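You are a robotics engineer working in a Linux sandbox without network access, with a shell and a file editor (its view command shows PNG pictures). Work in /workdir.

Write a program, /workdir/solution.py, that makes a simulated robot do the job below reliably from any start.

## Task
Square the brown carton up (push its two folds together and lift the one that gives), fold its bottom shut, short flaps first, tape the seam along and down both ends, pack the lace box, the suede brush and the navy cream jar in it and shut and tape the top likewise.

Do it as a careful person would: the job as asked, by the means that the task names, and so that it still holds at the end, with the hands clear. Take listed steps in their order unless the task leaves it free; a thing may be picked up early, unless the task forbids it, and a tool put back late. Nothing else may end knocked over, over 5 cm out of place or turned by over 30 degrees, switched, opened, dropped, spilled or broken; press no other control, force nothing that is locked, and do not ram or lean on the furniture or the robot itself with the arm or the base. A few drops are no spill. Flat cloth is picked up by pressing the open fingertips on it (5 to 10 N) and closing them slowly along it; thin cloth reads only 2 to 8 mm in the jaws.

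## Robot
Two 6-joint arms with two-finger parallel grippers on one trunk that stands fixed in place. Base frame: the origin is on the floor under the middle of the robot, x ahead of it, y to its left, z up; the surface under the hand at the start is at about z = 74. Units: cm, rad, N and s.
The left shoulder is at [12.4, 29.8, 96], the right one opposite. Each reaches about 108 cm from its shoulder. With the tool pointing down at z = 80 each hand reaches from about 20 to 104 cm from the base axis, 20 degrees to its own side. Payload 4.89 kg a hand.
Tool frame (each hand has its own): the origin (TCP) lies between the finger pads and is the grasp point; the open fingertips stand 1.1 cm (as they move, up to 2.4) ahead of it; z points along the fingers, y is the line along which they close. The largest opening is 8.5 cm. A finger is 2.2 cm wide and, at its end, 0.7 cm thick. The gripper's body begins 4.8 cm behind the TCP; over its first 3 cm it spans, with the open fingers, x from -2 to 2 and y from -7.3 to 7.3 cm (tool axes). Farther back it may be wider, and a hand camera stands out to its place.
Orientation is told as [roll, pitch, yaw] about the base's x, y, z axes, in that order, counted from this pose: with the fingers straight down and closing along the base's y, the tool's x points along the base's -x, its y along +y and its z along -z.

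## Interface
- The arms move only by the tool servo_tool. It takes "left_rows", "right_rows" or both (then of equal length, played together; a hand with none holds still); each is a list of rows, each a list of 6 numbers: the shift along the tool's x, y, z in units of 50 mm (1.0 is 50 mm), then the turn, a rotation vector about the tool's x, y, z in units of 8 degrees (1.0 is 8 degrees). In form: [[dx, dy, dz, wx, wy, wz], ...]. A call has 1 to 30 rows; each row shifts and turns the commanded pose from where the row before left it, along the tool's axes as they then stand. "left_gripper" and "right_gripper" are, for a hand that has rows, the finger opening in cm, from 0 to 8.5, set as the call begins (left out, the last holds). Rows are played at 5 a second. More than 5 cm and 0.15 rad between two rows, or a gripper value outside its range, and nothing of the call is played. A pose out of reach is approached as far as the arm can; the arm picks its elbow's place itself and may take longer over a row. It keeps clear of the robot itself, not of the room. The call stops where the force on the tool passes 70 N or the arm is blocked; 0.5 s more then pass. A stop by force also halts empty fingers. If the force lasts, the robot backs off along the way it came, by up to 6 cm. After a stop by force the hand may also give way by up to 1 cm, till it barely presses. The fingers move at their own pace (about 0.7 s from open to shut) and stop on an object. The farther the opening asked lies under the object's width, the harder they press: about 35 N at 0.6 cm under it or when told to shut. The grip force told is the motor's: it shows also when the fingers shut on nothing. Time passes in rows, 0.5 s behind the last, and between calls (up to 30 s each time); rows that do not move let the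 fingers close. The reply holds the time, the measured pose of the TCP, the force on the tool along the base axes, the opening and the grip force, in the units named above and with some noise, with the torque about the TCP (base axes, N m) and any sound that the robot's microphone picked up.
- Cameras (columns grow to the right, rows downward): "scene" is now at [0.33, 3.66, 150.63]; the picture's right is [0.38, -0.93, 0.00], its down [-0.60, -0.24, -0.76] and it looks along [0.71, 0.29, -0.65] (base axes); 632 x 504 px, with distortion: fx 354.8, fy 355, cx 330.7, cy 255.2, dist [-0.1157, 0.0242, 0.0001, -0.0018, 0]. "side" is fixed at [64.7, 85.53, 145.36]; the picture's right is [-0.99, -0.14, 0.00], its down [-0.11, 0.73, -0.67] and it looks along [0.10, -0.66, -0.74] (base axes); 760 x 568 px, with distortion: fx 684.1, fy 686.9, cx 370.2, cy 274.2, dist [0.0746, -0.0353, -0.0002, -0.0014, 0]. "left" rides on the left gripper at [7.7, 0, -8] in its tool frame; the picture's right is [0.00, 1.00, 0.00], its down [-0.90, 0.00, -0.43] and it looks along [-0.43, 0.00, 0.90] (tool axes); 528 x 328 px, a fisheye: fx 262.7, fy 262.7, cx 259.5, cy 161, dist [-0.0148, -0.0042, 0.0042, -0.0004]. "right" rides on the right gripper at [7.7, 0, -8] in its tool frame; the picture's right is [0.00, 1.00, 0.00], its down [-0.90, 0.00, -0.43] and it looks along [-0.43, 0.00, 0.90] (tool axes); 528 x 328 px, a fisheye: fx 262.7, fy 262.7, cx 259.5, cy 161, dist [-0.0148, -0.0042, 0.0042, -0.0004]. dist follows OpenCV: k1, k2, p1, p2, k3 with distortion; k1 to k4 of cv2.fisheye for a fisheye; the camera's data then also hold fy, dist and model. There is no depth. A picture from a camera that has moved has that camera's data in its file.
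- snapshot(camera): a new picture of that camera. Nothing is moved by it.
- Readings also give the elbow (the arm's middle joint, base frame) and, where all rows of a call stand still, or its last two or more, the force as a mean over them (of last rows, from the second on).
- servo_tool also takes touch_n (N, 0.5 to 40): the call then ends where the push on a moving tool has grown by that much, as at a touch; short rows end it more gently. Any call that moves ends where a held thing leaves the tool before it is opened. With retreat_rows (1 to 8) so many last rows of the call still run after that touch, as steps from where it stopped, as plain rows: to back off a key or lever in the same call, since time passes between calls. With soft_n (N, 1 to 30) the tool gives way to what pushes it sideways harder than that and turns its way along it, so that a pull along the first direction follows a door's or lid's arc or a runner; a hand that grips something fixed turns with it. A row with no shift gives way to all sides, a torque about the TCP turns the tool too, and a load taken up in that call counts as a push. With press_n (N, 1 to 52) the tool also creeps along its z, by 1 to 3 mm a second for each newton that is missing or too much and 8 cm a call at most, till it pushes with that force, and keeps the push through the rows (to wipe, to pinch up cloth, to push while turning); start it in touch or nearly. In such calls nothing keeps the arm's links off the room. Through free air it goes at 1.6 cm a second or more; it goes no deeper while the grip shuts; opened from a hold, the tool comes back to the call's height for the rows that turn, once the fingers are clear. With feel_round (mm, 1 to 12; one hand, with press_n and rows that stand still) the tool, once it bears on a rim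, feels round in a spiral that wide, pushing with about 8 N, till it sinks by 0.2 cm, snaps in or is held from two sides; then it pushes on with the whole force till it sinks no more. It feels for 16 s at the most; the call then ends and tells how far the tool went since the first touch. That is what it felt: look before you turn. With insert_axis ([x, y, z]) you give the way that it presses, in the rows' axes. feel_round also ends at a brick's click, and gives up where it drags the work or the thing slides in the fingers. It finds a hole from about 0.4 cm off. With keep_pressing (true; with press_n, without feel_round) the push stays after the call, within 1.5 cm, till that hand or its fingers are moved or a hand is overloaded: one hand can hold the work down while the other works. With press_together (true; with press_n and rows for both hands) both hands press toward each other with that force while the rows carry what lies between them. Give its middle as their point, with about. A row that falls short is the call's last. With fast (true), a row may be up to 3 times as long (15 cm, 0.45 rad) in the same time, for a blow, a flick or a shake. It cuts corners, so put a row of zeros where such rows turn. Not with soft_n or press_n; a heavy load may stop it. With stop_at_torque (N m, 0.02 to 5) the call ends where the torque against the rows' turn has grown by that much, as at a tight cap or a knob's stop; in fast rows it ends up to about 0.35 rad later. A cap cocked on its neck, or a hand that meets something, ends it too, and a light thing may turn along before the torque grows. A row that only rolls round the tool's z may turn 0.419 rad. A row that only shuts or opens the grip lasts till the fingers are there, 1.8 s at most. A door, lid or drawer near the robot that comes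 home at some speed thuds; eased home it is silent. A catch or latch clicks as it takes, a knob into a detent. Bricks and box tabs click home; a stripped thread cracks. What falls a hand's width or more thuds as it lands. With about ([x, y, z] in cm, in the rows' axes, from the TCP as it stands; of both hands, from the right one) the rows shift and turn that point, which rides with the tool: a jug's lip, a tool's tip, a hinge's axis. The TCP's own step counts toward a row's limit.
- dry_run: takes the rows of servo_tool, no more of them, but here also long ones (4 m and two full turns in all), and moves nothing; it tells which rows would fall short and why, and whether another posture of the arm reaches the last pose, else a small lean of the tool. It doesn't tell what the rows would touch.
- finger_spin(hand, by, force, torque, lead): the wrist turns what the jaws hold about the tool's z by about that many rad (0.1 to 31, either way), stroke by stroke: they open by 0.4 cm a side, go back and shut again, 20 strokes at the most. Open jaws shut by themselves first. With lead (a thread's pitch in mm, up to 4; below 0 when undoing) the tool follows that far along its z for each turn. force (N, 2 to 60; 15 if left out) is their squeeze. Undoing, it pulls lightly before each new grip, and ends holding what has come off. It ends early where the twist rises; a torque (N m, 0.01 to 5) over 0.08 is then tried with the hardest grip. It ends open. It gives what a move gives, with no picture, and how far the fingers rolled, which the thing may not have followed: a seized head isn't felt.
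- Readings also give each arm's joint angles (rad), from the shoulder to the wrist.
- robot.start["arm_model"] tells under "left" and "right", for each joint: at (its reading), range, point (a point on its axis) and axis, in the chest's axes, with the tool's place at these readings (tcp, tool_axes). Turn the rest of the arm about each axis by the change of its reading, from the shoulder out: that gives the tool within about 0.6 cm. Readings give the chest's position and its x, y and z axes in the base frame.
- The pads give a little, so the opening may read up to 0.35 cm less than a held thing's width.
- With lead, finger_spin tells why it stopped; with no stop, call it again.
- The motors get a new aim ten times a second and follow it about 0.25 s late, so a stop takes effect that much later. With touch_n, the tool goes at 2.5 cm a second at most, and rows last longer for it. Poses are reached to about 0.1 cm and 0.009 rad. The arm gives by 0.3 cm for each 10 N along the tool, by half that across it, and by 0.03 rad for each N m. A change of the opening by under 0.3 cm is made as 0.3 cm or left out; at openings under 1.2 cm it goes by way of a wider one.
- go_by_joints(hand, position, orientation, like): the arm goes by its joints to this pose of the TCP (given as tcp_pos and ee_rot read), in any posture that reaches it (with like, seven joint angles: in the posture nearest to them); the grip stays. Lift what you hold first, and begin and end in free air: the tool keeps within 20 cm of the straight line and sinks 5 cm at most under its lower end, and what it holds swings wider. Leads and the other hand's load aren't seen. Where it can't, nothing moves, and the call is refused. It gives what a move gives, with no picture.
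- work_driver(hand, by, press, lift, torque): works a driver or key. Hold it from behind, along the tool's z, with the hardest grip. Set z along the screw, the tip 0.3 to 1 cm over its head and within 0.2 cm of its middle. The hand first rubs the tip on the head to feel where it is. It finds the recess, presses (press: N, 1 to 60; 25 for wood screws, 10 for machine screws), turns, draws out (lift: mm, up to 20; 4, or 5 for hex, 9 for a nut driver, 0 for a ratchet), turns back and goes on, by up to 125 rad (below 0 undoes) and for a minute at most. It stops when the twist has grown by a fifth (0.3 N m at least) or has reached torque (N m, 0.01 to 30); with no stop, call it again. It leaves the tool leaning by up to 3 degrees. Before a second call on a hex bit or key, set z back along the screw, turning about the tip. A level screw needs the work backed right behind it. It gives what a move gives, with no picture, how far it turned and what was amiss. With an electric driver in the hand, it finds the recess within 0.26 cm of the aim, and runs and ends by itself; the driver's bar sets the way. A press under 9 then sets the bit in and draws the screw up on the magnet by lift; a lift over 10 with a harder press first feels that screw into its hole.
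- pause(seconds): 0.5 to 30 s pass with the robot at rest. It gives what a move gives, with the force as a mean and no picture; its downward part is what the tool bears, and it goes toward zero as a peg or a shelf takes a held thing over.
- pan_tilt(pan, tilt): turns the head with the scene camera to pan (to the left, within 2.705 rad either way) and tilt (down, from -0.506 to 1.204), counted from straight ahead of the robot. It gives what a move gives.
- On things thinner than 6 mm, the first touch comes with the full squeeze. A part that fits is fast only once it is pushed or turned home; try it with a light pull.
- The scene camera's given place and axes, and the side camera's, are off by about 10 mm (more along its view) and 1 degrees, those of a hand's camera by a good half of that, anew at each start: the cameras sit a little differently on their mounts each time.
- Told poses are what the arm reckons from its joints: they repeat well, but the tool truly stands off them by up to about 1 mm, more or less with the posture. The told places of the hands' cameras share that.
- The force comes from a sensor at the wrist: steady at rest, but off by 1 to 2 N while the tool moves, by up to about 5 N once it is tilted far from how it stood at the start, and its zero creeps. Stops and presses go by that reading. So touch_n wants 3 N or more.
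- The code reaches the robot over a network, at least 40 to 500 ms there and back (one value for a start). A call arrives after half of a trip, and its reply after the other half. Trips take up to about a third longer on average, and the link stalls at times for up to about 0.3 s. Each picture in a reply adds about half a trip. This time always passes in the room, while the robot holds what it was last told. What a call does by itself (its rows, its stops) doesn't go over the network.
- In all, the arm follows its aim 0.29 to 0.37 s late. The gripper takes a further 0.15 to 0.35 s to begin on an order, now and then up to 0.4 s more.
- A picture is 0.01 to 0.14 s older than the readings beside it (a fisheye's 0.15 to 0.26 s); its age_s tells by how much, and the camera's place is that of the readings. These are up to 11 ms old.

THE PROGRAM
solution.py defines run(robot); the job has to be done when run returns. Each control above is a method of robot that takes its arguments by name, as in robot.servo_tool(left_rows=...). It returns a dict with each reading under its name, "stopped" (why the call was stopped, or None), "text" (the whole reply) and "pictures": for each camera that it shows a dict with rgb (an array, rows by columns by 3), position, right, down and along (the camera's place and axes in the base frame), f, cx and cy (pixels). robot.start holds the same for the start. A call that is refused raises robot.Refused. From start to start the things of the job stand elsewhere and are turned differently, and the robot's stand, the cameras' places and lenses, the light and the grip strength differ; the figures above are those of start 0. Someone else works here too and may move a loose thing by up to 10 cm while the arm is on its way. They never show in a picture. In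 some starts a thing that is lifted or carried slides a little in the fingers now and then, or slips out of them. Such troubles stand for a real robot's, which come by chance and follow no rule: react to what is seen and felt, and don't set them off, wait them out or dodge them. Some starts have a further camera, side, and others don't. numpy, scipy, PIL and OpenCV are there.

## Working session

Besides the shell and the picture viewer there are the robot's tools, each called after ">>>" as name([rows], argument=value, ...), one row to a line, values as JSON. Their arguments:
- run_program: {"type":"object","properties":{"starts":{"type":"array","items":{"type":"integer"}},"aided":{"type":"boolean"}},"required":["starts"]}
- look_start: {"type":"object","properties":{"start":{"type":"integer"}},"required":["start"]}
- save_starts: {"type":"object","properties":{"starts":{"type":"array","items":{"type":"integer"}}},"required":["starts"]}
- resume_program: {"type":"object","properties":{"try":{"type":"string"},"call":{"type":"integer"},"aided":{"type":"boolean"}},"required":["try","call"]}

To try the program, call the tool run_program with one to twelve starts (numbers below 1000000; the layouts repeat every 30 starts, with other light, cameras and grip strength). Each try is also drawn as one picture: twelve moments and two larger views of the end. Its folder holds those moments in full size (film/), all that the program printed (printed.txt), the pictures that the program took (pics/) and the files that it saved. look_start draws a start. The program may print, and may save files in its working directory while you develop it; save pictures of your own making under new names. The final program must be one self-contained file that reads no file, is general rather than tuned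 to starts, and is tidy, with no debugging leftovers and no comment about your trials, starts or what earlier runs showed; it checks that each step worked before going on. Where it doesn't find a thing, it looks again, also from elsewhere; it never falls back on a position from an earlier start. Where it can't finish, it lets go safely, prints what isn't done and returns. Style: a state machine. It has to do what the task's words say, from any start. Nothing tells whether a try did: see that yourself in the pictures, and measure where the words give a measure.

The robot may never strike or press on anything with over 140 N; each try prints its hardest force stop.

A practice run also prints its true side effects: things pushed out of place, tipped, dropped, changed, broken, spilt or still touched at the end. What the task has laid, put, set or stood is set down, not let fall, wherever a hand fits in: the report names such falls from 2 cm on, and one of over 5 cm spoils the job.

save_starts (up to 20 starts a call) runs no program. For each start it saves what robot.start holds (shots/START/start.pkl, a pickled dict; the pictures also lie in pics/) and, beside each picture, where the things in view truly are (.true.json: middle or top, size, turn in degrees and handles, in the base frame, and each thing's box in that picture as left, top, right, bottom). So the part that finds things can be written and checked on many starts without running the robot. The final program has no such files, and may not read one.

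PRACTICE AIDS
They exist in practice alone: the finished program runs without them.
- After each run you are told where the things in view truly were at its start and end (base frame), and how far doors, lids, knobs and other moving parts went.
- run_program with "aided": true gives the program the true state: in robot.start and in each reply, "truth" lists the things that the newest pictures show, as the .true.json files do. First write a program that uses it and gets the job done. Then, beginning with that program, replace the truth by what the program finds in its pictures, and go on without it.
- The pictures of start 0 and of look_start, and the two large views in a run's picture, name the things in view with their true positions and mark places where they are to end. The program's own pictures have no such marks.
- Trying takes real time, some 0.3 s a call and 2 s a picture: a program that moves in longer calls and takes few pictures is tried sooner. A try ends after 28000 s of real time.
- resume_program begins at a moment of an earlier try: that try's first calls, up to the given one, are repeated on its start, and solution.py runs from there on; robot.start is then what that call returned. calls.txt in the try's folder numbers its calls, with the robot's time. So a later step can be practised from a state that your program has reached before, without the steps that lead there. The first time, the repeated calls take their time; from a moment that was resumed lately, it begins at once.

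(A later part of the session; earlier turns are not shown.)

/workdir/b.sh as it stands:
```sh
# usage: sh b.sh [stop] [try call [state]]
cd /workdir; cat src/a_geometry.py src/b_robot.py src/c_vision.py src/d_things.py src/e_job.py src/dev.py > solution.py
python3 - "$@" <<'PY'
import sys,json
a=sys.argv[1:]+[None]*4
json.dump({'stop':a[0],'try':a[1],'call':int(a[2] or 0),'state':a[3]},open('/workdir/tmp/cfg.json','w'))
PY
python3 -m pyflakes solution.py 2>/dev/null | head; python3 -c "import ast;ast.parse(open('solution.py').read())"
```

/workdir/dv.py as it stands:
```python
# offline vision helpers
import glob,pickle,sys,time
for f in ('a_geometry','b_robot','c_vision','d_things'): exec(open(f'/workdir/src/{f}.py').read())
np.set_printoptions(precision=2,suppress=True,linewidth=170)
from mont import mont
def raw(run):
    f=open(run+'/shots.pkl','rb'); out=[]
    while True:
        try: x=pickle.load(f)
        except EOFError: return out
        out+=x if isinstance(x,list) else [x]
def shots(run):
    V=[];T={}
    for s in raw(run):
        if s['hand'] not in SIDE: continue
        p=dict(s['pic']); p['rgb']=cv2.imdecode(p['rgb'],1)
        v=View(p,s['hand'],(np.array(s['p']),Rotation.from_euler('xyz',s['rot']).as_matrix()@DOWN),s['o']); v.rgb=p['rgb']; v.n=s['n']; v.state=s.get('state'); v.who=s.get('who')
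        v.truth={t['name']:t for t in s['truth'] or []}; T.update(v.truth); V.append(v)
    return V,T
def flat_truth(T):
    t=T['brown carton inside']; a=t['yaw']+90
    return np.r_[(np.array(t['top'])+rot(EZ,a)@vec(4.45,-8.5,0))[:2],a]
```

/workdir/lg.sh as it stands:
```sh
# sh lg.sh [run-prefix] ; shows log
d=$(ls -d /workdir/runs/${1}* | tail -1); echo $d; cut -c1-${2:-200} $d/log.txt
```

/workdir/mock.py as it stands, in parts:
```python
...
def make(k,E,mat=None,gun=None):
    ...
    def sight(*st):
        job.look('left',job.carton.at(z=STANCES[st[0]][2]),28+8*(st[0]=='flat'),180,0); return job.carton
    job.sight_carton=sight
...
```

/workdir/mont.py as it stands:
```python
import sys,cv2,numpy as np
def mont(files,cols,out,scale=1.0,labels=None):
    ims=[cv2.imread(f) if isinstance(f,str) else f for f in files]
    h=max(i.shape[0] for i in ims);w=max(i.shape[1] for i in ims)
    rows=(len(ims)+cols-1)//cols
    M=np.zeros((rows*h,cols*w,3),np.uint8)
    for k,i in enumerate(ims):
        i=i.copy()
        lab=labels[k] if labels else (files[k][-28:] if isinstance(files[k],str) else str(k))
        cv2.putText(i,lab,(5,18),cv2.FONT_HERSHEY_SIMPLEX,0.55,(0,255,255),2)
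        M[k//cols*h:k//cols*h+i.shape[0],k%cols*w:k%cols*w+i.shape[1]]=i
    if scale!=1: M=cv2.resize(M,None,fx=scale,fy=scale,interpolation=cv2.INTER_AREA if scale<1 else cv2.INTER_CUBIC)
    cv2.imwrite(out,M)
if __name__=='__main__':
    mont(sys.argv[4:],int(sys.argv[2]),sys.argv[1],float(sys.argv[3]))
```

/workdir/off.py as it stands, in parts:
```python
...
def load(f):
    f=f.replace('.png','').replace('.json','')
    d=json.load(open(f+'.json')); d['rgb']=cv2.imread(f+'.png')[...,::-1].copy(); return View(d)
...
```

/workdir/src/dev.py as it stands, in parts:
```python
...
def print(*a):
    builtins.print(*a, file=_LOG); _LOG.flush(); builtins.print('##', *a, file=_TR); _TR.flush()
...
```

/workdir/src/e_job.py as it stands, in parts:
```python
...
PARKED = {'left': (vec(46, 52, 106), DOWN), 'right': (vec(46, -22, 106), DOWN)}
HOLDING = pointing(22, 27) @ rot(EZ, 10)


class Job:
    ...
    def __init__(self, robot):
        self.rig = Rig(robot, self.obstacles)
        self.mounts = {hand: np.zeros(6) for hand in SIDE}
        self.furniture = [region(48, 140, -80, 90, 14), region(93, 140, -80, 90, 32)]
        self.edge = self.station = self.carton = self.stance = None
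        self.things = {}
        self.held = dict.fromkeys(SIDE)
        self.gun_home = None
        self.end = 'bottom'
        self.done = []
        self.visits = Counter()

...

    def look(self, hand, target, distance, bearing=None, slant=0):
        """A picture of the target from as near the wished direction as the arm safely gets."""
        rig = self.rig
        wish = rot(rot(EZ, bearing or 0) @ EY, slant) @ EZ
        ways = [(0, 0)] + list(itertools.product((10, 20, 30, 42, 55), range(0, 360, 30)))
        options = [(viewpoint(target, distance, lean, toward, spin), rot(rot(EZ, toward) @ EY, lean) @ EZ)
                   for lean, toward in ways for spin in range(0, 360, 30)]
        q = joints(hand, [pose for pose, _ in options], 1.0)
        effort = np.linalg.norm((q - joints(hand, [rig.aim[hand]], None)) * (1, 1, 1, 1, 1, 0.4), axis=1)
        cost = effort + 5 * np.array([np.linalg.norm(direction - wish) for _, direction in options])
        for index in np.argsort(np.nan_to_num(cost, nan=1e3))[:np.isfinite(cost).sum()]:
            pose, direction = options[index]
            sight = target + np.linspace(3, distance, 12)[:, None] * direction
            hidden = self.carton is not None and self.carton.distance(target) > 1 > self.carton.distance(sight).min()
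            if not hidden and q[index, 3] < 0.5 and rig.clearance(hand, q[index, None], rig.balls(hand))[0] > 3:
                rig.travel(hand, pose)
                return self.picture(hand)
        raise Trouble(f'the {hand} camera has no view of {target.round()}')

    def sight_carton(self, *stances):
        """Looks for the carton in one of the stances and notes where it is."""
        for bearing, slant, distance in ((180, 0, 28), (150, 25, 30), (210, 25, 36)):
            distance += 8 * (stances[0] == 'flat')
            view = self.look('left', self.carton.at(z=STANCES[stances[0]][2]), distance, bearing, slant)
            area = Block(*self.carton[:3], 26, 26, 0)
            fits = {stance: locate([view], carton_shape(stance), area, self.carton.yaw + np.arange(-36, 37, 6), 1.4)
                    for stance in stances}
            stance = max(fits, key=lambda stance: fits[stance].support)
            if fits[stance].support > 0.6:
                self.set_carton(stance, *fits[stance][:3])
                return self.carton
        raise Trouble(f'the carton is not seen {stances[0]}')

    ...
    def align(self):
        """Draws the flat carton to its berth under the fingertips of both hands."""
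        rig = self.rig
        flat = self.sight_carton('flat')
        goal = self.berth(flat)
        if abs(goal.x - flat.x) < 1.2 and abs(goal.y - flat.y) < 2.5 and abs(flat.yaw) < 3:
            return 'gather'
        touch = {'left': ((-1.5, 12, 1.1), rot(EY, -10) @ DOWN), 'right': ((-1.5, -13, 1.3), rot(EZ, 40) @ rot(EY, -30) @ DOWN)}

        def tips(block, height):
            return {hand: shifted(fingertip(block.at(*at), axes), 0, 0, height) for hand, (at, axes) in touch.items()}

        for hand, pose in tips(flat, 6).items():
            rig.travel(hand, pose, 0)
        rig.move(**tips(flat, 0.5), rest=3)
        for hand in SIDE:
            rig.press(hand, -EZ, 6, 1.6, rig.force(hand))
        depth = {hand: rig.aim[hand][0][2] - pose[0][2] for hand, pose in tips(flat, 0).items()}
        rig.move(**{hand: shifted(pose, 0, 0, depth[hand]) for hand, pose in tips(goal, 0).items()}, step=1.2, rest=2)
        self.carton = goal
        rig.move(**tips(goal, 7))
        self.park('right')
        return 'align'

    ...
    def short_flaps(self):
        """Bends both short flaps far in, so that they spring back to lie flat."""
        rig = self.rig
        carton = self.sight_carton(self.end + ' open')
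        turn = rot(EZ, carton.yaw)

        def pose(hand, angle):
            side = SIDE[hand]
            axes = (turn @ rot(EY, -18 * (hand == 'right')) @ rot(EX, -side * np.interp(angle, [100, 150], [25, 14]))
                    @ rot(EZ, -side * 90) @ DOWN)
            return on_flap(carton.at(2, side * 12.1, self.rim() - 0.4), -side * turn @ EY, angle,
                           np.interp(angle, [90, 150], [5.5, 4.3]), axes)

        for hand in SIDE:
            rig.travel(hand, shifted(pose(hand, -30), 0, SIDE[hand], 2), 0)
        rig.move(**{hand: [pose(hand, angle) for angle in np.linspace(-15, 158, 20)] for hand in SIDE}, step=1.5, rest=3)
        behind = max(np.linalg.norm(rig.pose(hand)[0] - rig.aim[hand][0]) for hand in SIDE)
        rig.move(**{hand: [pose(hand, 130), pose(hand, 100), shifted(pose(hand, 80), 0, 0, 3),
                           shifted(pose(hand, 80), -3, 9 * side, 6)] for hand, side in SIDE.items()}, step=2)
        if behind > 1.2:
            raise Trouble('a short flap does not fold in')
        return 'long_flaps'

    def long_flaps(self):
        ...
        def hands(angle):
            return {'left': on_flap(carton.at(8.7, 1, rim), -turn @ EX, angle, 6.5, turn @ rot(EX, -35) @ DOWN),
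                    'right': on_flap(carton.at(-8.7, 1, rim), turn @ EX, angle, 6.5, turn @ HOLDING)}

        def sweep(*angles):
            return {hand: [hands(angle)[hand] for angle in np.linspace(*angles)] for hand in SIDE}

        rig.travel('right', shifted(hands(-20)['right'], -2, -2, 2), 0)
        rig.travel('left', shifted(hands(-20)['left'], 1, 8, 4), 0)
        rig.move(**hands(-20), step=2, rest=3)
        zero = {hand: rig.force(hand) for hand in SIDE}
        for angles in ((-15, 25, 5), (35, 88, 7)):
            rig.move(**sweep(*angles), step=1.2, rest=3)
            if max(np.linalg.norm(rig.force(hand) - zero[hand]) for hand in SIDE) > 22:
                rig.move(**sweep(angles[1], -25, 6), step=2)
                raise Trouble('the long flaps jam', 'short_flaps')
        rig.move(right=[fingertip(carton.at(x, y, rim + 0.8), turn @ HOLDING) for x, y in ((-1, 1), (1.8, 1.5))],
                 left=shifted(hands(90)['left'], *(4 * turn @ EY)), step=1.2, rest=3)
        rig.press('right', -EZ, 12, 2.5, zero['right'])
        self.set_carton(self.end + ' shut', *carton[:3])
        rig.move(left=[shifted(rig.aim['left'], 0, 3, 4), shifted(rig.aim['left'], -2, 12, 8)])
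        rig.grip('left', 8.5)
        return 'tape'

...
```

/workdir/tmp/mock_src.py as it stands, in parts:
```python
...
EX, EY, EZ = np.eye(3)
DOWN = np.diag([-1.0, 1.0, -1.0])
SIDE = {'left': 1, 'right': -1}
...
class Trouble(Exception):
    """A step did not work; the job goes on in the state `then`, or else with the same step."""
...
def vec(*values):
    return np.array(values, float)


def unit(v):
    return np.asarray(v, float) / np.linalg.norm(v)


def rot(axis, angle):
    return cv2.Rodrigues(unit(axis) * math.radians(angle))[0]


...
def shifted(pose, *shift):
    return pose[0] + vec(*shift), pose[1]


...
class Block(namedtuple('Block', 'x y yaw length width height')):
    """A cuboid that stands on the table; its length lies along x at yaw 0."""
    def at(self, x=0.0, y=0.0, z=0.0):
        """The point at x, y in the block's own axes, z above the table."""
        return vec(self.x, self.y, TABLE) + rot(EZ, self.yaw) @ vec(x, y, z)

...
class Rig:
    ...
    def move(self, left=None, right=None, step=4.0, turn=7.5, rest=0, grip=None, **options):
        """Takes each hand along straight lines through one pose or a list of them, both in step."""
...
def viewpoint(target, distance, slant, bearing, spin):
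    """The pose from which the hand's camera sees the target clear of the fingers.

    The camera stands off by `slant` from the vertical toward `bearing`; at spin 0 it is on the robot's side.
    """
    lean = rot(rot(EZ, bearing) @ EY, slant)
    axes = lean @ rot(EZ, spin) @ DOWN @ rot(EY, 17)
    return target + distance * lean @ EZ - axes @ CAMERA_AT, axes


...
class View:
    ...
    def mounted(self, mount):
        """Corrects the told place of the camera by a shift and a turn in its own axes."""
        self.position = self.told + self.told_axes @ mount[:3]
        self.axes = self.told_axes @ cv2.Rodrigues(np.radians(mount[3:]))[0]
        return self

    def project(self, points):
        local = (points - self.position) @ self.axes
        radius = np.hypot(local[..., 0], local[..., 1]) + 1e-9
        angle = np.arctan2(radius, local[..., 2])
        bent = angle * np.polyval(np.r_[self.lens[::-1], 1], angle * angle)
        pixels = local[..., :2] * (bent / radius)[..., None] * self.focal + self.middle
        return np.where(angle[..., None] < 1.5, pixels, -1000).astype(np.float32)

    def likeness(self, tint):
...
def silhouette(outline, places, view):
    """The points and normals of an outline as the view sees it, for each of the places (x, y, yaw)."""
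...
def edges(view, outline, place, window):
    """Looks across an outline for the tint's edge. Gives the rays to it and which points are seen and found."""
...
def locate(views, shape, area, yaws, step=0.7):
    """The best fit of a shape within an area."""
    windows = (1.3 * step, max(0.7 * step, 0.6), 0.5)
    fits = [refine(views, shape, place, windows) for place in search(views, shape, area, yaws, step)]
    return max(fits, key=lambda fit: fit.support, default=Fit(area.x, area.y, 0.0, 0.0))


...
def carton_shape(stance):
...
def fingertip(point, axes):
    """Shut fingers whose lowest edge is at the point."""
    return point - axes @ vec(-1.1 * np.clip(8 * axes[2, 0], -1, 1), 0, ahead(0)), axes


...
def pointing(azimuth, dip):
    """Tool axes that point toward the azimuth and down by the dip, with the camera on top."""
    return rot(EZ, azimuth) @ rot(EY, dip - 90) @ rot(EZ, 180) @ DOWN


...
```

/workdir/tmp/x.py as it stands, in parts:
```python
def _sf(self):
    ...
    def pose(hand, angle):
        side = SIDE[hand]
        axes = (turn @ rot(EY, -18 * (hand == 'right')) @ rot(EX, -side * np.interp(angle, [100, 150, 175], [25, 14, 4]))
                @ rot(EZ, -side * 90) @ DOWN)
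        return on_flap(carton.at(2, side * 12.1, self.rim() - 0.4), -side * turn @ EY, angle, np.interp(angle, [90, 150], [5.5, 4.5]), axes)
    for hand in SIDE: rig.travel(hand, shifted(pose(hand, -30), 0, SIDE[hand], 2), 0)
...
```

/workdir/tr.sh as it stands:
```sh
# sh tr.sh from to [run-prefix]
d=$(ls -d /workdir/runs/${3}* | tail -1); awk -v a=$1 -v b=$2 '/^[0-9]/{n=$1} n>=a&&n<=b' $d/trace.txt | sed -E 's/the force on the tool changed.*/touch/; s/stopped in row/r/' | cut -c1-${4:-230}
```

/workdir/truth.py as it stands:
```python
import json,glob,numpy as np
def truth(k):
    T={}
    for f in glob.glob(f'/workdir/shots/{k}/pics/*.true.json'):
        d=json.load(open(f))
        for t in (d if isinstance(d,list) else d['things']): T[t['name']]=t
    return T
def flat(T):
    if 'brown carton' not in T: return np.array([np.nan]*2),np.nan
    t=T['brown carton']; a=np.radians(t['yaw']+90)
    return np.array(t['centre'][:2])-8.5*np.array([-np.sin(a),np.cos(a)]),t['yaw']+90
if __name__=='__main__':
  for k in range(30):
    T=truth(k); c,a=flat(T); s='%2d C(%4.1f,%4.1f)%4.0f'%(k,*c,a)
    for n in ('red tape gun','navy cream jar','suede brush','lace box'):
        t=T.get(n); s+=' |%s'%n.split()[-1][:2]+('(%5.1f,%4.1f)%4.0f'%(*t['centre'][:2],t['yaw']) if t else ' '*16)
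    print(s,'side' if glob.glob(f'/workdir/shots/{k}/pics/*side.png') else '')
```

```bash
cd /workdir; cat >> dv.py <<'EOF'
def draw(v,shape,fit,img=None,col=(0,255,0)):
    img=np.ascontiguousarray(v.rgb[...,::-1]) if img is None else img
    for o in shape:
        (p,),_=silhouette(o,np.array([fit[:3]]),v); _,seen,found=edges(v,o,np.array(fit[:3]),0.5)
        for q,s,f in zip(v.project(p),seen,found): cv2.circle(img,(int(q[0]),int(q[1])),2,col if f else (0,0,255) if s else (255,0,0),-1)
    return img
def like(v,t): return cv2.cvtColor((v.likeness(t)*255*(0.5+0.5*v.seen)).astype(np.uint8),cv2.COLOR_GRAY2BGR)
def mounts(run):
    f=sorted(glob.glob(run+'/job_*.pkl'),key=lambda f:int(f.split('_')[-1][:-4]))[-1]
    return pickle.load(open(f,'rb'))[1]['mounts']
def views(run):
    run=sorted(glob.glob('/workdir/runs/'+run+'*'))[-1]; V,T=shots(run); M=mounts(run)
    return {v.n:v.mounted(M[v.hand]) for v in V}
EOF
cat > tmp/t3.py <<'EOF'
exec(open('/workdir/dv.py').read())
V=views('025'); ims=[]
for n in (36,38,55):
    v=V[n]; sh=carton_shape('flat'); f=locate([v],sh,Block(68.2,27,0,26,26,0),np.arange(-36,37,6),1.4); print(n,np.array(f),flat_truth(v.truth))
    ims+=[draw(v,sh,f),like(v,'brown')]
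mont(ims,2,'/workdir/tmp/m1.png',1)
EOF
python3 tmp/t3.py
```

```text
36 [69.45 28.    0.24  0.  ] [69.45 27.    0.  ]
38 [69.42 27.07  0.37  1.  ] [69.45 27.    0.  ]
55 [68.44 25.2  -0.15  0.  ] [68.45 27.    0.  ]
```

View /workdir/tmp/m1.png

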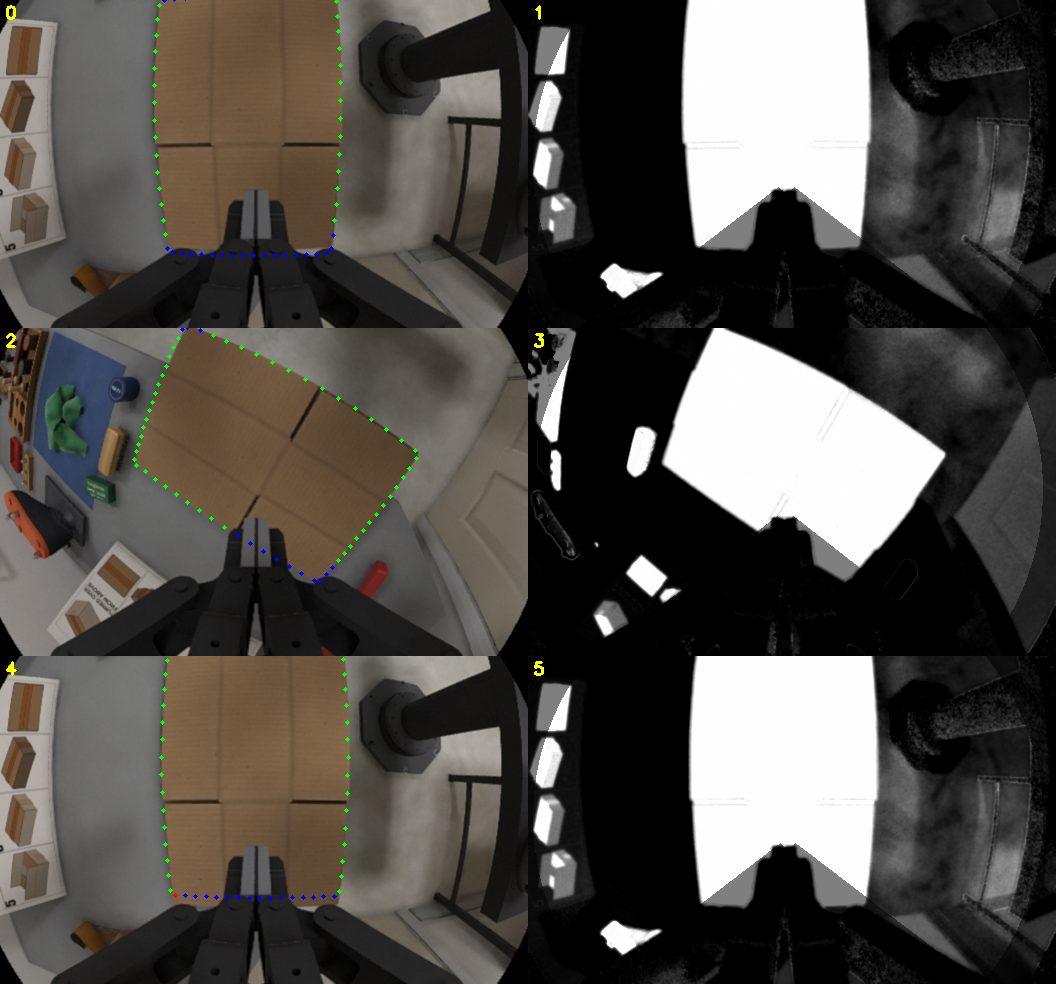

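```bash
cd /workdir; python3 - <<'EOF'
s=open('src/e_job.py').read()
s=s.replace("def look(self, hand, target, distance, bearing=None, slant=0):","def look(self, hand, target, distance, bearing=0, slant=0, spins=range(0, 360, 30)):")
s=s.replace("rot(EZ, bearing or 0)","rot(EZ, bearing)").replace("for lean, toward in ways for spin in range(0, 360, 30)]","for lean, toward in ways for spin in spins]")
s=s.replace("""distance, bearing, slant)
            area = Block(*self.carton[:3], 26, 26, 0)""","""distance, bearing, slant,
                             self.carton.yaw + vec(-20, 0, 20, 160, 200))
            area = Block(*self.carton[:3], 26, 26, 0)""")
s=s.replace("np.interp(angle, [100, 150], [25, 14])","np.interp(angle, [100, 150, 175], [25, 14, 4])").replace("[5.5, 4.3]","[5.5, 4.5]")
s=s.replace("""        rig.move(**{hand: [pose(hand, angle) for angle in np.linspace(-15, 158, 20)] for hand in SIDE}, step=1.5, rest=3)""",
"""        deepest = 152 if self.end in self.creased else 165
        self.creased.add(self.end)
        rig.move(**{hand: [pose(hand, angle) for angle in np.linspace(-15, deepest, 20)] for hand in SIDE}, step=1.5, rest=3)""")
s=s.replace("[pose(hand, 130), pose(hand, 100), shifted(pose(hand, 80), 0, 0, 3),","[pose(hand, 145), pose(hand, 125), pose(hand, 100), shifted(pose(hand, 80), 0, 0, 3),")
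s=s.replace("        self.done = []\n","        self.creased = set()\n        self.done = []\n")
s=s.replace("turn @ rot(EX, -35) @ DOWN),","turn @ FOLDING),")
s=s.replace("HOLDING = pointing(22, 27) @ rot(EZ, 10)\n","HOLDING = pointing(22, 27) @ rot(EZ, 10)\nFOLDING = rot(EY, -15) @ rot(EX, -35) @ rot(EZ, -90) @ DOWN\n")
a=s.index("        for angles in ((-15, 25, 5), (35, 88, 7)):"); b=s.index("        rig.move(right=[fingertip(carton.at(x, y, rim + 0.8)")
s=s[:a]+"""        if rig.move(**sweep(-15, 65, 11), step=0.5, touch_n=17):
            rig.move(**{hand: shifted(rig.aim[hand], 2.5 * side, 0, 0) for hand, side in SIDE.items()}, step=1)
            raise Trouble('the long flaps jam', 'short_flaps')
        rig.move(**sweep(72, 88, 3), step=1, rest=2)
"""+s[b:]
s=s.replace("if abs(goal.x - flat.x) < 1.2 and","if abs(goal.x - flat.x) < 1.5 and")
s=s.replace("""        rig.move(**{hand: shifted(pose, 0, 0, depth[hand]) for hand, pose in tips(goal, 0).items()}, step=1.2, rest=2)
""","""        lag = 0.6 * unit(goal.at() - flat.at() + 1e-3)
        rig.move(**{hand: shifted(pose, *lag[:2], depth[hand]) for hand, pose in tips(goal, 0).items()}, step=1.2, rest=2)
""")
open('src/e_job.py','w').write(s)
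s=open('mock.py').read()
s=s.replace("28+8*(st[0]=='flat'),180,0)","28+8*(st[0]=='flat'),180,0,job.carton.yaw + vec(-20, 0, 20, 160, 200))")
open('mock.py','w').write(s)
EOF
python3 mock.py 7,13 2>&1 | cut -c1-330 | grep -v "carton .* \(square\|short_flaps\|long_flaps\|pack\)"; sh b.sh "" 025_start3 109
```

```text
7 E 68.7 st [79.2 22.4] ali ali rel(jar)[96.7 18.   0. ][2s] rel(brush)[75.7 -6.  60. ][1s] rel(box)-[0s] pul(box)[  95.5    7.7 -177. ][0s] rel(box)[93.7 38.  90. ][2s] squ sta sho lon tap ins lay set pac pac pac pac sho lon tap ins fin calls 252 rows 2718 16s
13 E 58.7 st [69.2 32. ] ali ali rel(jar)[74.7  8.   0. ][1s] rel(box)[ 86.7  22.  150. ][1s] squ sta sho lon tap ins lay set pac pac pac pac sho lon tap ins fin calls 232 rows 2563 11s
      arms top tape:1209>lay_strip:1169 0.6
```

>>> resume_program(try="025_start3", call=109, aided=true)

```text
start 3: the program ran to its end; ended at 855 s after 182 calls; force stops 0; side effects: panel door leaf is still touched; kit cream was dropped, not set down; navy cream jar was let fall 16 cm into its place; picture: runs/028_start3/film.png
truly, at the start (base frame, cm): brown carton middle [82.3, 36.0, 74.2], turned -90.0 degrees; lace box middle [94.8, -1.2, 75.4], turned 107.0 degrees; brown carton inside top [77.9, 36.0, 82.8], turned -90.0 degrees; suede brush middle [83.3, 1.3, 76.0], turned -2.0 degrees; navy cream jar middle [70.8, -0.4, 76.1], turned 89.0 degrees; brown carton left bottom flap middle [73.3, 39.5, 74.9], turned to 0.0 degrees (shut 90.0, open 0.0); brown carton front bottom flap middle [72.9, 36.0, 74.2], turned to 0.0 degrees (shut 90.0, open 0.0); brown carton left wall middle [82.3, 39.5, 74.9], turned to 2.0 degrees (shut 90.0, open 0.0); brown carton back bottom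 flap middle [72.9, 19.0, 75.2], turned to 0.0 degrees (shut 90.0, open 0.0); brown carton right bottom flap middle [73.3, 15.5, 74.5], turned to -0.0 degrees (shut 90.0, open 0.0); red tape gun middle [87.2, 57.4, 76.9], turned 10.0 degrees; brown carton left top flap middle [91.3, 39.5, 74.9], turned to 0.0 degrees (shut 90.0, open 0.0); brown carton back wall middle [82.3, 19.0, 75.2], turned to 178.0 degrees (shut 90.0, open 0.0)
truly, at the end (base frame, cm): brown carton middle [82.4, 27.2, 79.2], turned -92.0 degrees; lace box middle [76.6, 30.9, 76.0], turned -2.0 degrees; brown carton inside top [73.8, 27.5, 74.8], turned -92.0 degrees; suede brush middle [76.0, 25.5, 76.5], turned -2.0 degrees; navy cream jar middle [88.1, 13.3, 76.1], turned 168.0 degrees; red tape gun middle [87.4, 57.3, 76.9], turned 10.0 degrees; brown carton left top flap middle [74.1, 39.8, 88.3], turned to 0.0 degrees (shut 90.0, open 0.0); brown carton left wall middle [74.1, 39.8, 79.3], turned to 90.5 degrees (shut 90.0, open 0.0)
truly, parts that move: brown carton left bottom flap turns from 90 (shut) to 0 (open) degrees: 0 at the start, 0 to 159.9 on the way, 89.9 at the end; brown carton front bottom flap turns from 90 (shut) to 0 (open) degrees: 0 at the start, -1.5 to 90.3 on the way, 90.1 at the end; brown carton left wall turns from 90 (shut) to 0 (open) degrees: 2 at the start, 2 to 90.7 on the way, 90.5 at the end; brown carton back bottom flap turns from 90 (shut) to 0 (open) degrees: 0 at the start, -1.4 to 90.3 on the way, 89.8 at the end; brown carton right bottom flap turns from 90 (shut) to 0 (open) degrees: -0 at the start, -0 to 162.3 on the way, 89.9 at the end; brown carton left top flap turns from 90 (shut) to 0 (open) degrees: 0 at the start, 0 to 0 on the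 way, 0 at the end; brown carton back wall turns from 90 (shut) to 0 (open) degrees: 178 at the start, 89.3 to 178 on the way, 89.5 at the end; brown carton right wall turns from 90 (shut) to 0 (open) degrees: 90 at the start, 87.5 to 90.7 on the way, 90.5 at the end
```

```bash
cd /workdir; sh lg.sh
```

```text
/workdir/runs/028_start3
[109 t308 cpu0] short_flaps bottom open (74.2,27.7,0.0) 
[115 t330 cpu1] long_flaps bottom open (74.4,27.6,-0.0) bbf-1 btf-0 bw92 fbf-2 ftf1 lbf87 ltf0 lw88 rbf91 rtf-0 rw88
[132 t382 cpu2] tape bottom shut (77.1,27.8,-1.5) bbf90 btf2 bw89 fbf83 ftf0 lbf90 ltf0 lw91 rbf90 rtf-0 rw91
[189 t531 cpu4] inspect bottom shut (77.1,28.4,-0.6) bbf90 btf1 bw90 fbf90 ftf1 lbf90 ltf0 lw90 rbf90 rtf-0 rw90
[195 t547 cpu5] lay_over bottom shut (77.1,28.4,-0.6) bbf90 btf0 bw90 fbf90 ftf1 lbf90 ltf0 lw90 rbf90 rtf-0 rw90
[206 t585 cpu5] set_upright on its side (66.6,27.7,0.0) bbf90 btf0 bw90 fbf90 ftf1 lbf90 ltf0 lw90 rbf90 rtf-0 rw90
[217 t620 cpu6] pack top open (74.2,27.7,0.0) bbf90 btf0 bw90 fbf90 ftf1 lbf90 ltf0 lw90 rbf90 rtf-0 rw90
[233 t672 cpu7] pack top open (74.2,27.9,-0.1) bbf90 btf0 bw90 fbf90 ftf1 lbf90 ltf0 lw90 rbf90 rtf-0 rw90
[248 t716 cpu8] pack top open (74.2,27.9,-0.1) bbf90 btf0 bw90 fbf90 ftf1 lbf90 ltf0 lw90 rbf90 rtf-0 rw90
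pack: the navy cream jar meets something on its way down
[261 t759 cpu9] pack top open (74.2,27.9,-0.1) bbf90 btf-2 bw90 fbf90 ftf1 lbf90 ltf0 lw90 rbf90 rtf-0 rw90
pack: the navy cream jar meets something on its way down
[275 t807 cpu10] pack top open (73.9,27.6,-1.4) bbf90 btf-2 bw90 fbf90 ftf1 lbf90 ltf0 lw90 rbf90 rtf-0 rw90
pack: the navy cream jar is no longer where it was
[282 t828 cpu11] pack top open (73.7,27.5,-2.3) bbf90 btf-2 bw90 fbf90 ftf1 lbf90 ltf0 lw90 rbf90 rtf-0 rw90
pack: a move ended early: stopped in row 8 (left hand): the arm was blocked (forearm on something outside); the commanded pose is now the measured one
Not done: pack the navy cream jar, fold the top shut, tape the top
[291 t855] end -0 bbf90 btf-2 bw90 fbf90 ftf1 lbf90 ltf0 lw90 rbf90 rtf-0 rw90
```

```bash
cd /workdir; sh tr.sh 116 262 | grep -v "PIC\|look:" | sed -E 's/(lay_strip|long_flaps|tape|pack):[0-9]+>//' | cut -c1-170
```

```text
116 t334 park:751>travel:316 14 R(46.0,-22.0,106.1) F(0.4,-0.2,0.5) o8.5 
119 t348 travel:316 30 R(60.8,26.1,104.3) F(-6.1,0.1,2.3) o0.0 
120 t349 travel:316 2 R(61.1,26.3,101.5) F(-6.6,-0.1,2.2) o0.0 
121 t353 travel:316 16 L(89.6,37.9,104.4) F(-1.4,1.2,-0.6) o0.0 
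122 t356 long_flaps:1103 8 L(88.6,29.9,100.4) F(-1.2,1.5,-1.3) o0.0 R(63.0,28.3,99.5) F(-6.6,0.2,2.4) o0.0 
123 t363 long_flaps:1105 27 L(80.1,30.0,98.5) F(4.3,0.4,1.9) o0.0 R(71.6,28.1,97.7) F(-12.1,1.0,5.8) o0.0 
124 t365 long_flaps:1108 5 L(79.0,30.1,96.1) F(2.0,0.3,3.5) o0.0 R(72.7,28.0,95.6) F(-9.1,0.1,6.7) o0.0 
125 t368 long_flaps:1109 10 L(78.9,34.0,95.8) F(-1.8,-0.9,3.0) o0.0 R(77.4,28.4,95.6) F(-6.0,-0.1,4.7) o0.0 
126 t370 press:252 4 R(77.5,28.4,95.4) F(-5.6,-0.8,5.4) o0.0 
127 t372 press:252 4 R(77.4,28.4,95.2) F(-5.0,-0.6,8.2) o0.0 
128 t374 press:252 4 R(77.4,28.4,95.0) F(-5.9,1.3,9.3) o0.0 
129 t376 press:252 4 R(77.4,28.4,94.9) F(-5.8,1.1,10.5) o0.0 
130 t377 press:252 4 R(77.4,28.4,94.9) F(-6.2,-1.3,12.4) o0.0 
131 t380 long_flaps:1113 5 L(76.8,46.0,103.7) F(-1.2,0.7,-0.5) o0.0 
132 t382 grip:235 1 L(76.8,46.0,103.6) F(-1.2,1.0,-1.0) o8.5 
## [132 t382 cpu2] tape bottom shut (77.1,27.8,-1.5) bbf90 btf2 bw89 fbf83 ftf0 lbf90 ltf0 lw91 rbf90 rtf-0 rw91
137 t399 take_gun:1127>travel:316 30 L(81.5,54.7,88.2) F(-1.0,-1.3,1.3) o6.0 
138 t404 take_gun:1127>travel:316 18 L(77.2,54.1,84.8) F(-0.3,-2.2,0.6) o6.0 
140 t409 take_gun:1131 17 L(79.1,54.0,76.9) F(-0.3,-1.5,0.8) o6.0 
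141 t411 take_gun:1133>grip:235 1 L(79.2,54.0,77.0) F(1.2,-1.9,3.3) o2.2 
143 t414 take_gun:1140 4 L(79.1,54.1,82.9) F(-0.7,-1.4,-3.7) o2.2 
144 t421 lay_strip:1164>travel:316 30 L(84.5,61.1,116.6) F(-2.3,-1.4,-5.2) o2.2 
145 t423 lay_strip:1164>travel:316 1 L(84.5,61.1,116.6) F(-2.0,-1.1,-4.8) o2.2 
146 t425 lay_strip:1166 5 L(84.5,61.1,115.6) F(-2.5,-1.2,-5.3) o2.2 
147 t428 lay_strip:1166 13 L(84.2,35.1,121.8) F(-1.0,-0.7,-4.4) o2.2 
148 t432 lay_strip:1166 11 L(83.9,15.1,122.8) F(-1.0,-1.0,-3.9) o2.2 
150 t437 lay_strip:1169 16 L(76.6,1.6,107.7) F(-0.7,-2.2,-2.8) o2.2 
151 t439 lay_strip:1184>roll:1178 5 L(76.9,3.5,107.6) F(-0.6,-2.7,-3.2) o2.2 
152 t441 roll:1180>press:252 4 L(76.9,4.2,107.6) F(-0.7,-3.7,-2.8) o2.2 
153 t443 roll:1180>press:252 4 L(76.8,4.8,107.6) F(-0.3,-7.6,-2.6) o2.2 
154 t445 roll:1180>press:252 4 L(76.8,5.0,107.6) F(0.0,-8.2,-2.4) o2.2 
155 t447 lay_strip:1184>roll:1178 6 L(76.9,5.0,110.0) F(-0.8,-7.8,-3.2) o2.2  heard: rip
156 t449 lay_strip:1184>roll:1178 6 L(76.8,5.1,112.8) F(-0.5,-7.7,-4.2) o2.2  heard: rip
157 t451 roll:1180>press:252 4 L(76.8,5.2,112.9) F(-0.5,-8.8,-3.5) o2.2 
158 t455 lay_strip:1185 12 L(76.9,13.9,117.7) F(-0.1,-2.2,-0.6) o2.2 
159 t457 lay_strip:1186>roll:1178 5 L(77.0,16.2,117.3) F(-0.2,-2.0,-0.3) o2.2 
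160 t459 roll:1180>press:252 4 L(77.0,16.3,117.0) F(0.1,-1.7,-0.2) o2.2 
161 t461 roll:1180>press:252 4 L(76.9,16.3,116.9) F(-0.6,-2.0,4.2) o2.2  heard: rip
162 t463 lay_strip:1186>roll:1178 7 L(77.0,21.0,116.9) F(-0.4,-2.4,3.5) o2.2  heard: rip
163 t466 lay_strip:1191 10 R(70.1,27.7,95.0) F(-6.7,0.0,2.9) o0.0 
164 t468 lay_strip:1193>press:252 4 R(70.1,27.6,94.9) F(-5.9,0.2,7.9) o0.0 
165 t470 lay_strip:1193>press:252 4 R(70.1,27.6,94.9) F(-5.6,0.4,9.9) o0.0 
166 t472 lay_strip:1193>press:252 4 R(70.1,27.6,94.9) F(-5.4,0.3,12.0) o0.0 
167 t474 lay_strip:1194>roll:1178 4 L(77.0,20.5,116.9) F(-0.6,-1.7,2.9) o2.2 
168 t478 lay_strip:1194>roll:1178 12 L(77.1,31.1,115.9) F(-1.0,-1.9,2.1) o2.2  heard: rip
169 t481 lay_strip:1194>roll:1178 11 L(77.3,39.8,114.4) F(-1.6,-1.2,1.6) o2.2  heard: rip, rip
170 t484 lay_strip:1194>roll:1178 11 L(77.4,48.0,112.3) F(-1.5,-1.9,-1.1) o2.2  heard: rip
171 t486 roll:1180>press:252 4 L(77.4,48.1,112.2) F(-1.5,-0.1,3.5) o2.2 
172 t488 roll:1180>press:252 4 L(77.4,48.1,112.2) F(-1.4,-1.6,1.7) o2.2 
173 t492 lay_strip:1194>roll:1178 11 L(77.5,56.4,109.4) F(-1.0,-0.7,1.3) o2.2  heard: rip, rip
174 t494 lay_strip:1195 5 L(77.6,59.1,108.5) F(-1.9,-1.0,-5.2) o2.2 
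175 t495 lay_strip:1196>roll:1178 4 L(77.6,59.1,107.6) F(-1.5,-1.3,-5.4) o2.2 
176 t497 roll:1180>press:252 4 L(77.6,58.5,107.7) F(-1.1,2.9,-5.5) o2.2 
177 t499 roll:1180>press:252 4 L(77.6,58.3,107.7) F(-1.4,4.3,-5.3) o2.2  heard: rip
178 t501 roll:1180>press:252 4 L(77.5,58.1,107.7) F(-1.1,5.9,-4.8) o2.2 
179 t503 lay_strip:1196>roll:1178 5 L(77.6,58.1,105.5) F(-1.6,5.1,-4.5) o2.2  heard: rip
180 t506 lay_strip:1196>roll:1178 6 L(77.6,58.1,103.0) F(-1.1,5.4,-4.1) o2.2  heard: rip
181 t508 lay_strip:1200 7 L(77.6,55.8,105.1) F(-1.3,3.8,-5.4) o2.2 
182 t510 lay_strip:1200 6 L(77.5,54.5,106.1) F(-1.0,3.7,-6.3) o2.2  heard: snap
183 t513 lay_strip:1201 8 L(77.7,64.2,109.1) F(-1.1,-1.2,-4.9) o2.2 
184 t520 put_gun:1144>travel:316 28 L(79.2,53.9,82.9) F(0.1,-1.5,-3.2) o2.2 
185 t522 put_gun:1145 3 L(79.3,54.1,79.0) F(-0.2,-1.8,-3.1) o2.2 
186 t524 put_gun:1146 10 L(79.2,54.1,76.9) F(0.2,-1.9,-1.1) o2.2 STOP r 9 (left hand): touch
187 t526 put_gun:1147>let_go:941>grip:235 1 L(79.3,54.1,77.0) F(-0.4,-1.8,1.4) o6.0 
188 t529 put_gun:1149 5 L(76.2,54.1,84.8) F(-0.3,-2.4,0.8) o6.0 
189 t531 tape:1211 8 R(62.0,19.6,100.8) F(-6.1,0.2,2.2) o0.0 
## [189 t531 cpu4] inspect bottom shut (77.1,28.4,-0.6) bbf90 btf1 bw90 fbf90 ftf1 lbf90 ltf0 lw90 rbf90 rtf-0 rw90
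194 t546 inspect:1219>park:751>travel:316 30 R(45.9,-21.8,105.9) F(-0.3,0.4,0.9) o8.5 
195 t547 inspect:1219>park:751>travel:316 1 R(45.9,-21.8,105.8) F(0.0,0.0,1.0) o8.5 
## [195 t547 cpu5] lay_over bottom shut (77.1,28.4,-0.6) bbf90 btf0 bw90 fbf90 ftf1 lbf90 ltf0 lw90 rbf90 rtf-0 rw90
198 t558 lay_over:1047>tip:1015>travel:316 30 L(80.8,42.1,102.8) F(-1.5,-0.9,-0.7) o6.0 
199 t563 lay_over:1047>tip:1015>travel:316 19 L(76.2,47.6,90.9) F(-1.8,-2.1,-1.0) o6.0 
200 t568 lay_over:1047>tip:1015>travel:316 20 R(75.4,9.2,90.9) F(-6.4,-0.9,1.9) o6.0 
201 t570 lay_over:1047>tip:1016 4 L(76.2,46.2,87.9) F(-1.9,-1.9,-1.0) o6.0 R(75.5,10.7,87.9) F(-6.6,-0.4,1.9) o6.0 
202 t573 lay_over:1047>tip:1023 10 L(76.1,42.7,87.9) F(-1.8,3.6,-1.4) o6.1 R(75.6,14.1,88.0) F(-6.8,-6.4,2.7) o6.0 
203 t575 lay_over:1047>tip:1026 4 L(76.1,42.7,88.0) F(-1.7,8.1,-1.1) o6.1 R(75.6,14.1,88.0) F(-6.7,-10.2,1.9) o6.0 
204 t580 lay_over:1047>tip:1031 19 L(71.0,42.0,85.3) F(-0.3,10.8,-2.0) o6.1 R(71.1,13.4,85.2) F(0.7,-11.4,-1.8) o6.0 
205 t582 lay_over:1047>tip:1032 10 L(71.0,42.0,83.9) F(-1.1,2.7,-1.7) o6.0 R(71.2,13.5,83.9) F(1.3,-3.5,-1.4) o6.0 STOP r 7 (left hand): touch
206 t585 lay_over:1047>tip:1033 7 L(71.0,47.0,86.0) F(-0.9,1.0,-1.8) o6.0 R(71.1,8.5,86.0) F(1.7,-1.8,-1.8) o6.0 
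## [206 t585 cpu5] set_upright on its side (66.6,27.7,0.0) bbf90 btf0 bw90 fbf90 ftf1 lbf90 ltf0 lw90 rbf90 rtf-0 rw90
209 t596 set_upright:1052>tip:1015>travel:316 23 L(69.2,47.2,87.2) F(-2.0,-1.9,-0.7) o6.0 
210 t602 set_upright:1052>tip:1015>travel:316 20 R(69.1,8.7,87.2) F(-6.3,-0.5,2.0) o6.0 
211 t603 set_upright:1052>tip:1016 4 L(69.2,45.6,84.2) F(-2.3,-1.9,-1.0) o6.0 R(69.1,10.1,84.1) F(-6.5,-0.8,2.0) o6.0 
212 t606 set_upright:1052>tip:1023 10 L(69.2,42.1,84.2) F(-1.8,5.5,-1.0) o6.0 R(69.2,13.6,84.2) F(-6.2,-7.8,2.2) o6.0 
213 t608 set_upright:1052>tip:1026 4 L(69.2,42.1,84.2) F(-2.2,6.6,-1.2) o6.0 R(69.2,13.6,84.2) F(-6.0,-8.0,1.7) o6.0 
214 t610 set_upright:1052>tip:1026 4 L(69.2,42.1,84.1) F(-2.1,9.2,-0.8) o6.1 R(69.2,13.6,84.2) F(-6.0,-11.0,2.0) o6.0 
215 t615 set_upright:1052>tip:1031 19 L(75.6,41.9,82.3) F(-1.3,12.7,-1.5) o6.1 R(75.7,13.4,82.1) F(2.0,-13.3,-2.3) o6.0 
216 t618 set_upright:1052>tip:1032 10 L(75.6,42.0,81.0) F(-1.8,3.3,-2.1) o6.1 R(75.7,13.4,81.0) F(1.6,-3.7,-2.0) o6.0 STOP r 7 (right hand): touch
217 t620 set_upright:1052>tip:1033 7 L(75.6,46.9,83.0) F(-1.1,1.4,-1.1) o6.0 R(75.7,8.4,83.0) F(1.2,-1.4,-1.7) o6.0 
## [217 t620 cpu6] pack top open (74.2,27.7,0.0) bbf90 btf0 bw90 fbf90 ftf1 lbf90 ltf0 lw90 rbf90 rtf-0 rw90
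218 t624 park:751>travel:316 13 R(46.1,-22.1,106.0) F(0.3,0.2,0.5) o8.5 
223 t638 pick:922>travel:316 7 L(70.7,-5.7,83.7) F(0.4,0.7,0.8) o7.1 
225 t642 pick:925 15 L(70.5,-5.7,76.6) F(0.4,0.3,0.9) o7.1 
226 t645 pick:927>grip:235 1 L(70.5,-5.7,76.7) F(0.0,0.6,1.0) o4.1 
227 t647 pick:933 4 L(70.5,-5.7,82.2) F(-0.4,0.2,0.1) o4.1 
228 t654 put:947>travel:316 27 L(77.1,31.4,98.3) F(0.1,0.5,0.3) o4.1 
229 t661 put:948 30 L(77.1,31.4,83.7) F(0.1,0.4,0.2) o4.1 
230 t665 put:948 15 L(77.1,31.4,77.3) F(-0.1,0.1,1.9) o4.1 STOP r 15 (left hand): touch
231 t666 put:951>let_go:941>grip:235 1 L(77.1,31.4,77.3) F(0.0,0.3,1.0) o5.1 
232 t670 put:952 11 L(76.9,31.4,98.4) F(-0.1,0.1,0.4) o5.1 
233 t672 grip:235 1 L(76.9,31.4,98.4) F(-0.2,0.2,0.1) o8.5 
## [233 t672 cpu7] pack top open (74.2,27.9,-0.1) bbf90 btf0 bw90 fbf90 ftf1 lbf90 ltf0 lw90 rbf90 rtf-0 rw90
238 t683 pick:922>travel:316 12 L(83.2,1.3,84.6) F(-0.1,0.7,1.0) o6.4 
240 t688 pick:925 15 L(83.2,1.3,77.5) F(-0.4,0.5,1.0) o6.4 
241 t690 pick:927>grip:235 1 L(83.2,1.3,77.5) F(-0.2,0.1,1.6) o3.6 
242 t692 pick:933 4 L(83.2,1.4,83.0) F(-0.1,0.9,-0.4) o3.6 
243 t698 put:947>travel:316 21 L(76.3,25.6,99.2) F(-0.4,0.6,0.2) o3.6 
244 t705 put:948 30 L(76.4,25.5,84.5) F(0.3,0.4,0.2) o3.6 
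245 t708 put:948 15 L(76.5,25.5,78.3) F(0.3,0.6,1.6) o3.6 STOP r 15 (left hand): touch
246 t710 put:951>let_go:941>grip:235 1 L(76.5,25.5,78.3) F(0.2,0.5,0.6) o4.6 
247 t714 put:952 11 L(76.4,25.7,99.3) F(0.3,0.2,0.1) o4.6 
248 t716 grip:235 1 L(76.4,25.7,99.2) F(0.1,0.4,0.2) o8.5 
## [248 t716 cpu8] pack top open (74.2,27.9,-0.1) bbf90 btf0 bw90 fbf90 ftf1 lbf90 ltf0 lw90 rbf90 rtf-0 rw90
253 t729 pick:922>travel:316 7 L(90.3,8.8,84.5) F(0.0,-0.5,0.9) o7.6 
255 t734 pick:925 15 L(90.7,9.9,77.5) F(-0.2,-0.4,1.4) o7.6 
256 t736 pick:927>grip:235 1 L(90.7,9.9,77.5) F(-0.3,-0.5,0.8) o4.8 
257 t738 pick:933 4 L(90.7,9.9,83.0) F(0.1,-0.5,-0.6) o4.8 
258 t745 put:947>travel:316 30 L(74.5,11.2,104.8) F(-0.1,0.6,-1.2) o4.8 
259 t750 put:947>travel:316 18 L(69.1,29.8,99.1) F(-0.3,0.2,-0.2) o4.8 
260 t757 put:948 30 L(69.1,29.8,85.1) F(0.9,0.6,1.6) o4.8 STOP r 30 (left hand): touch
## pack: the navy cream jar meets something on its way down
261 t759 back_off:1259 5 L(68.3,30.0,92.0) F(0.1,-0.1,-1.0) o4.8 
## [261 t759 cpu9] pack top open (74.2,27.9,-0.1) bbf90 btf-2 bw90 fbf90 ftf1 lbf90 ltf0 lw90 rbf90 rtf-0 rw90
```

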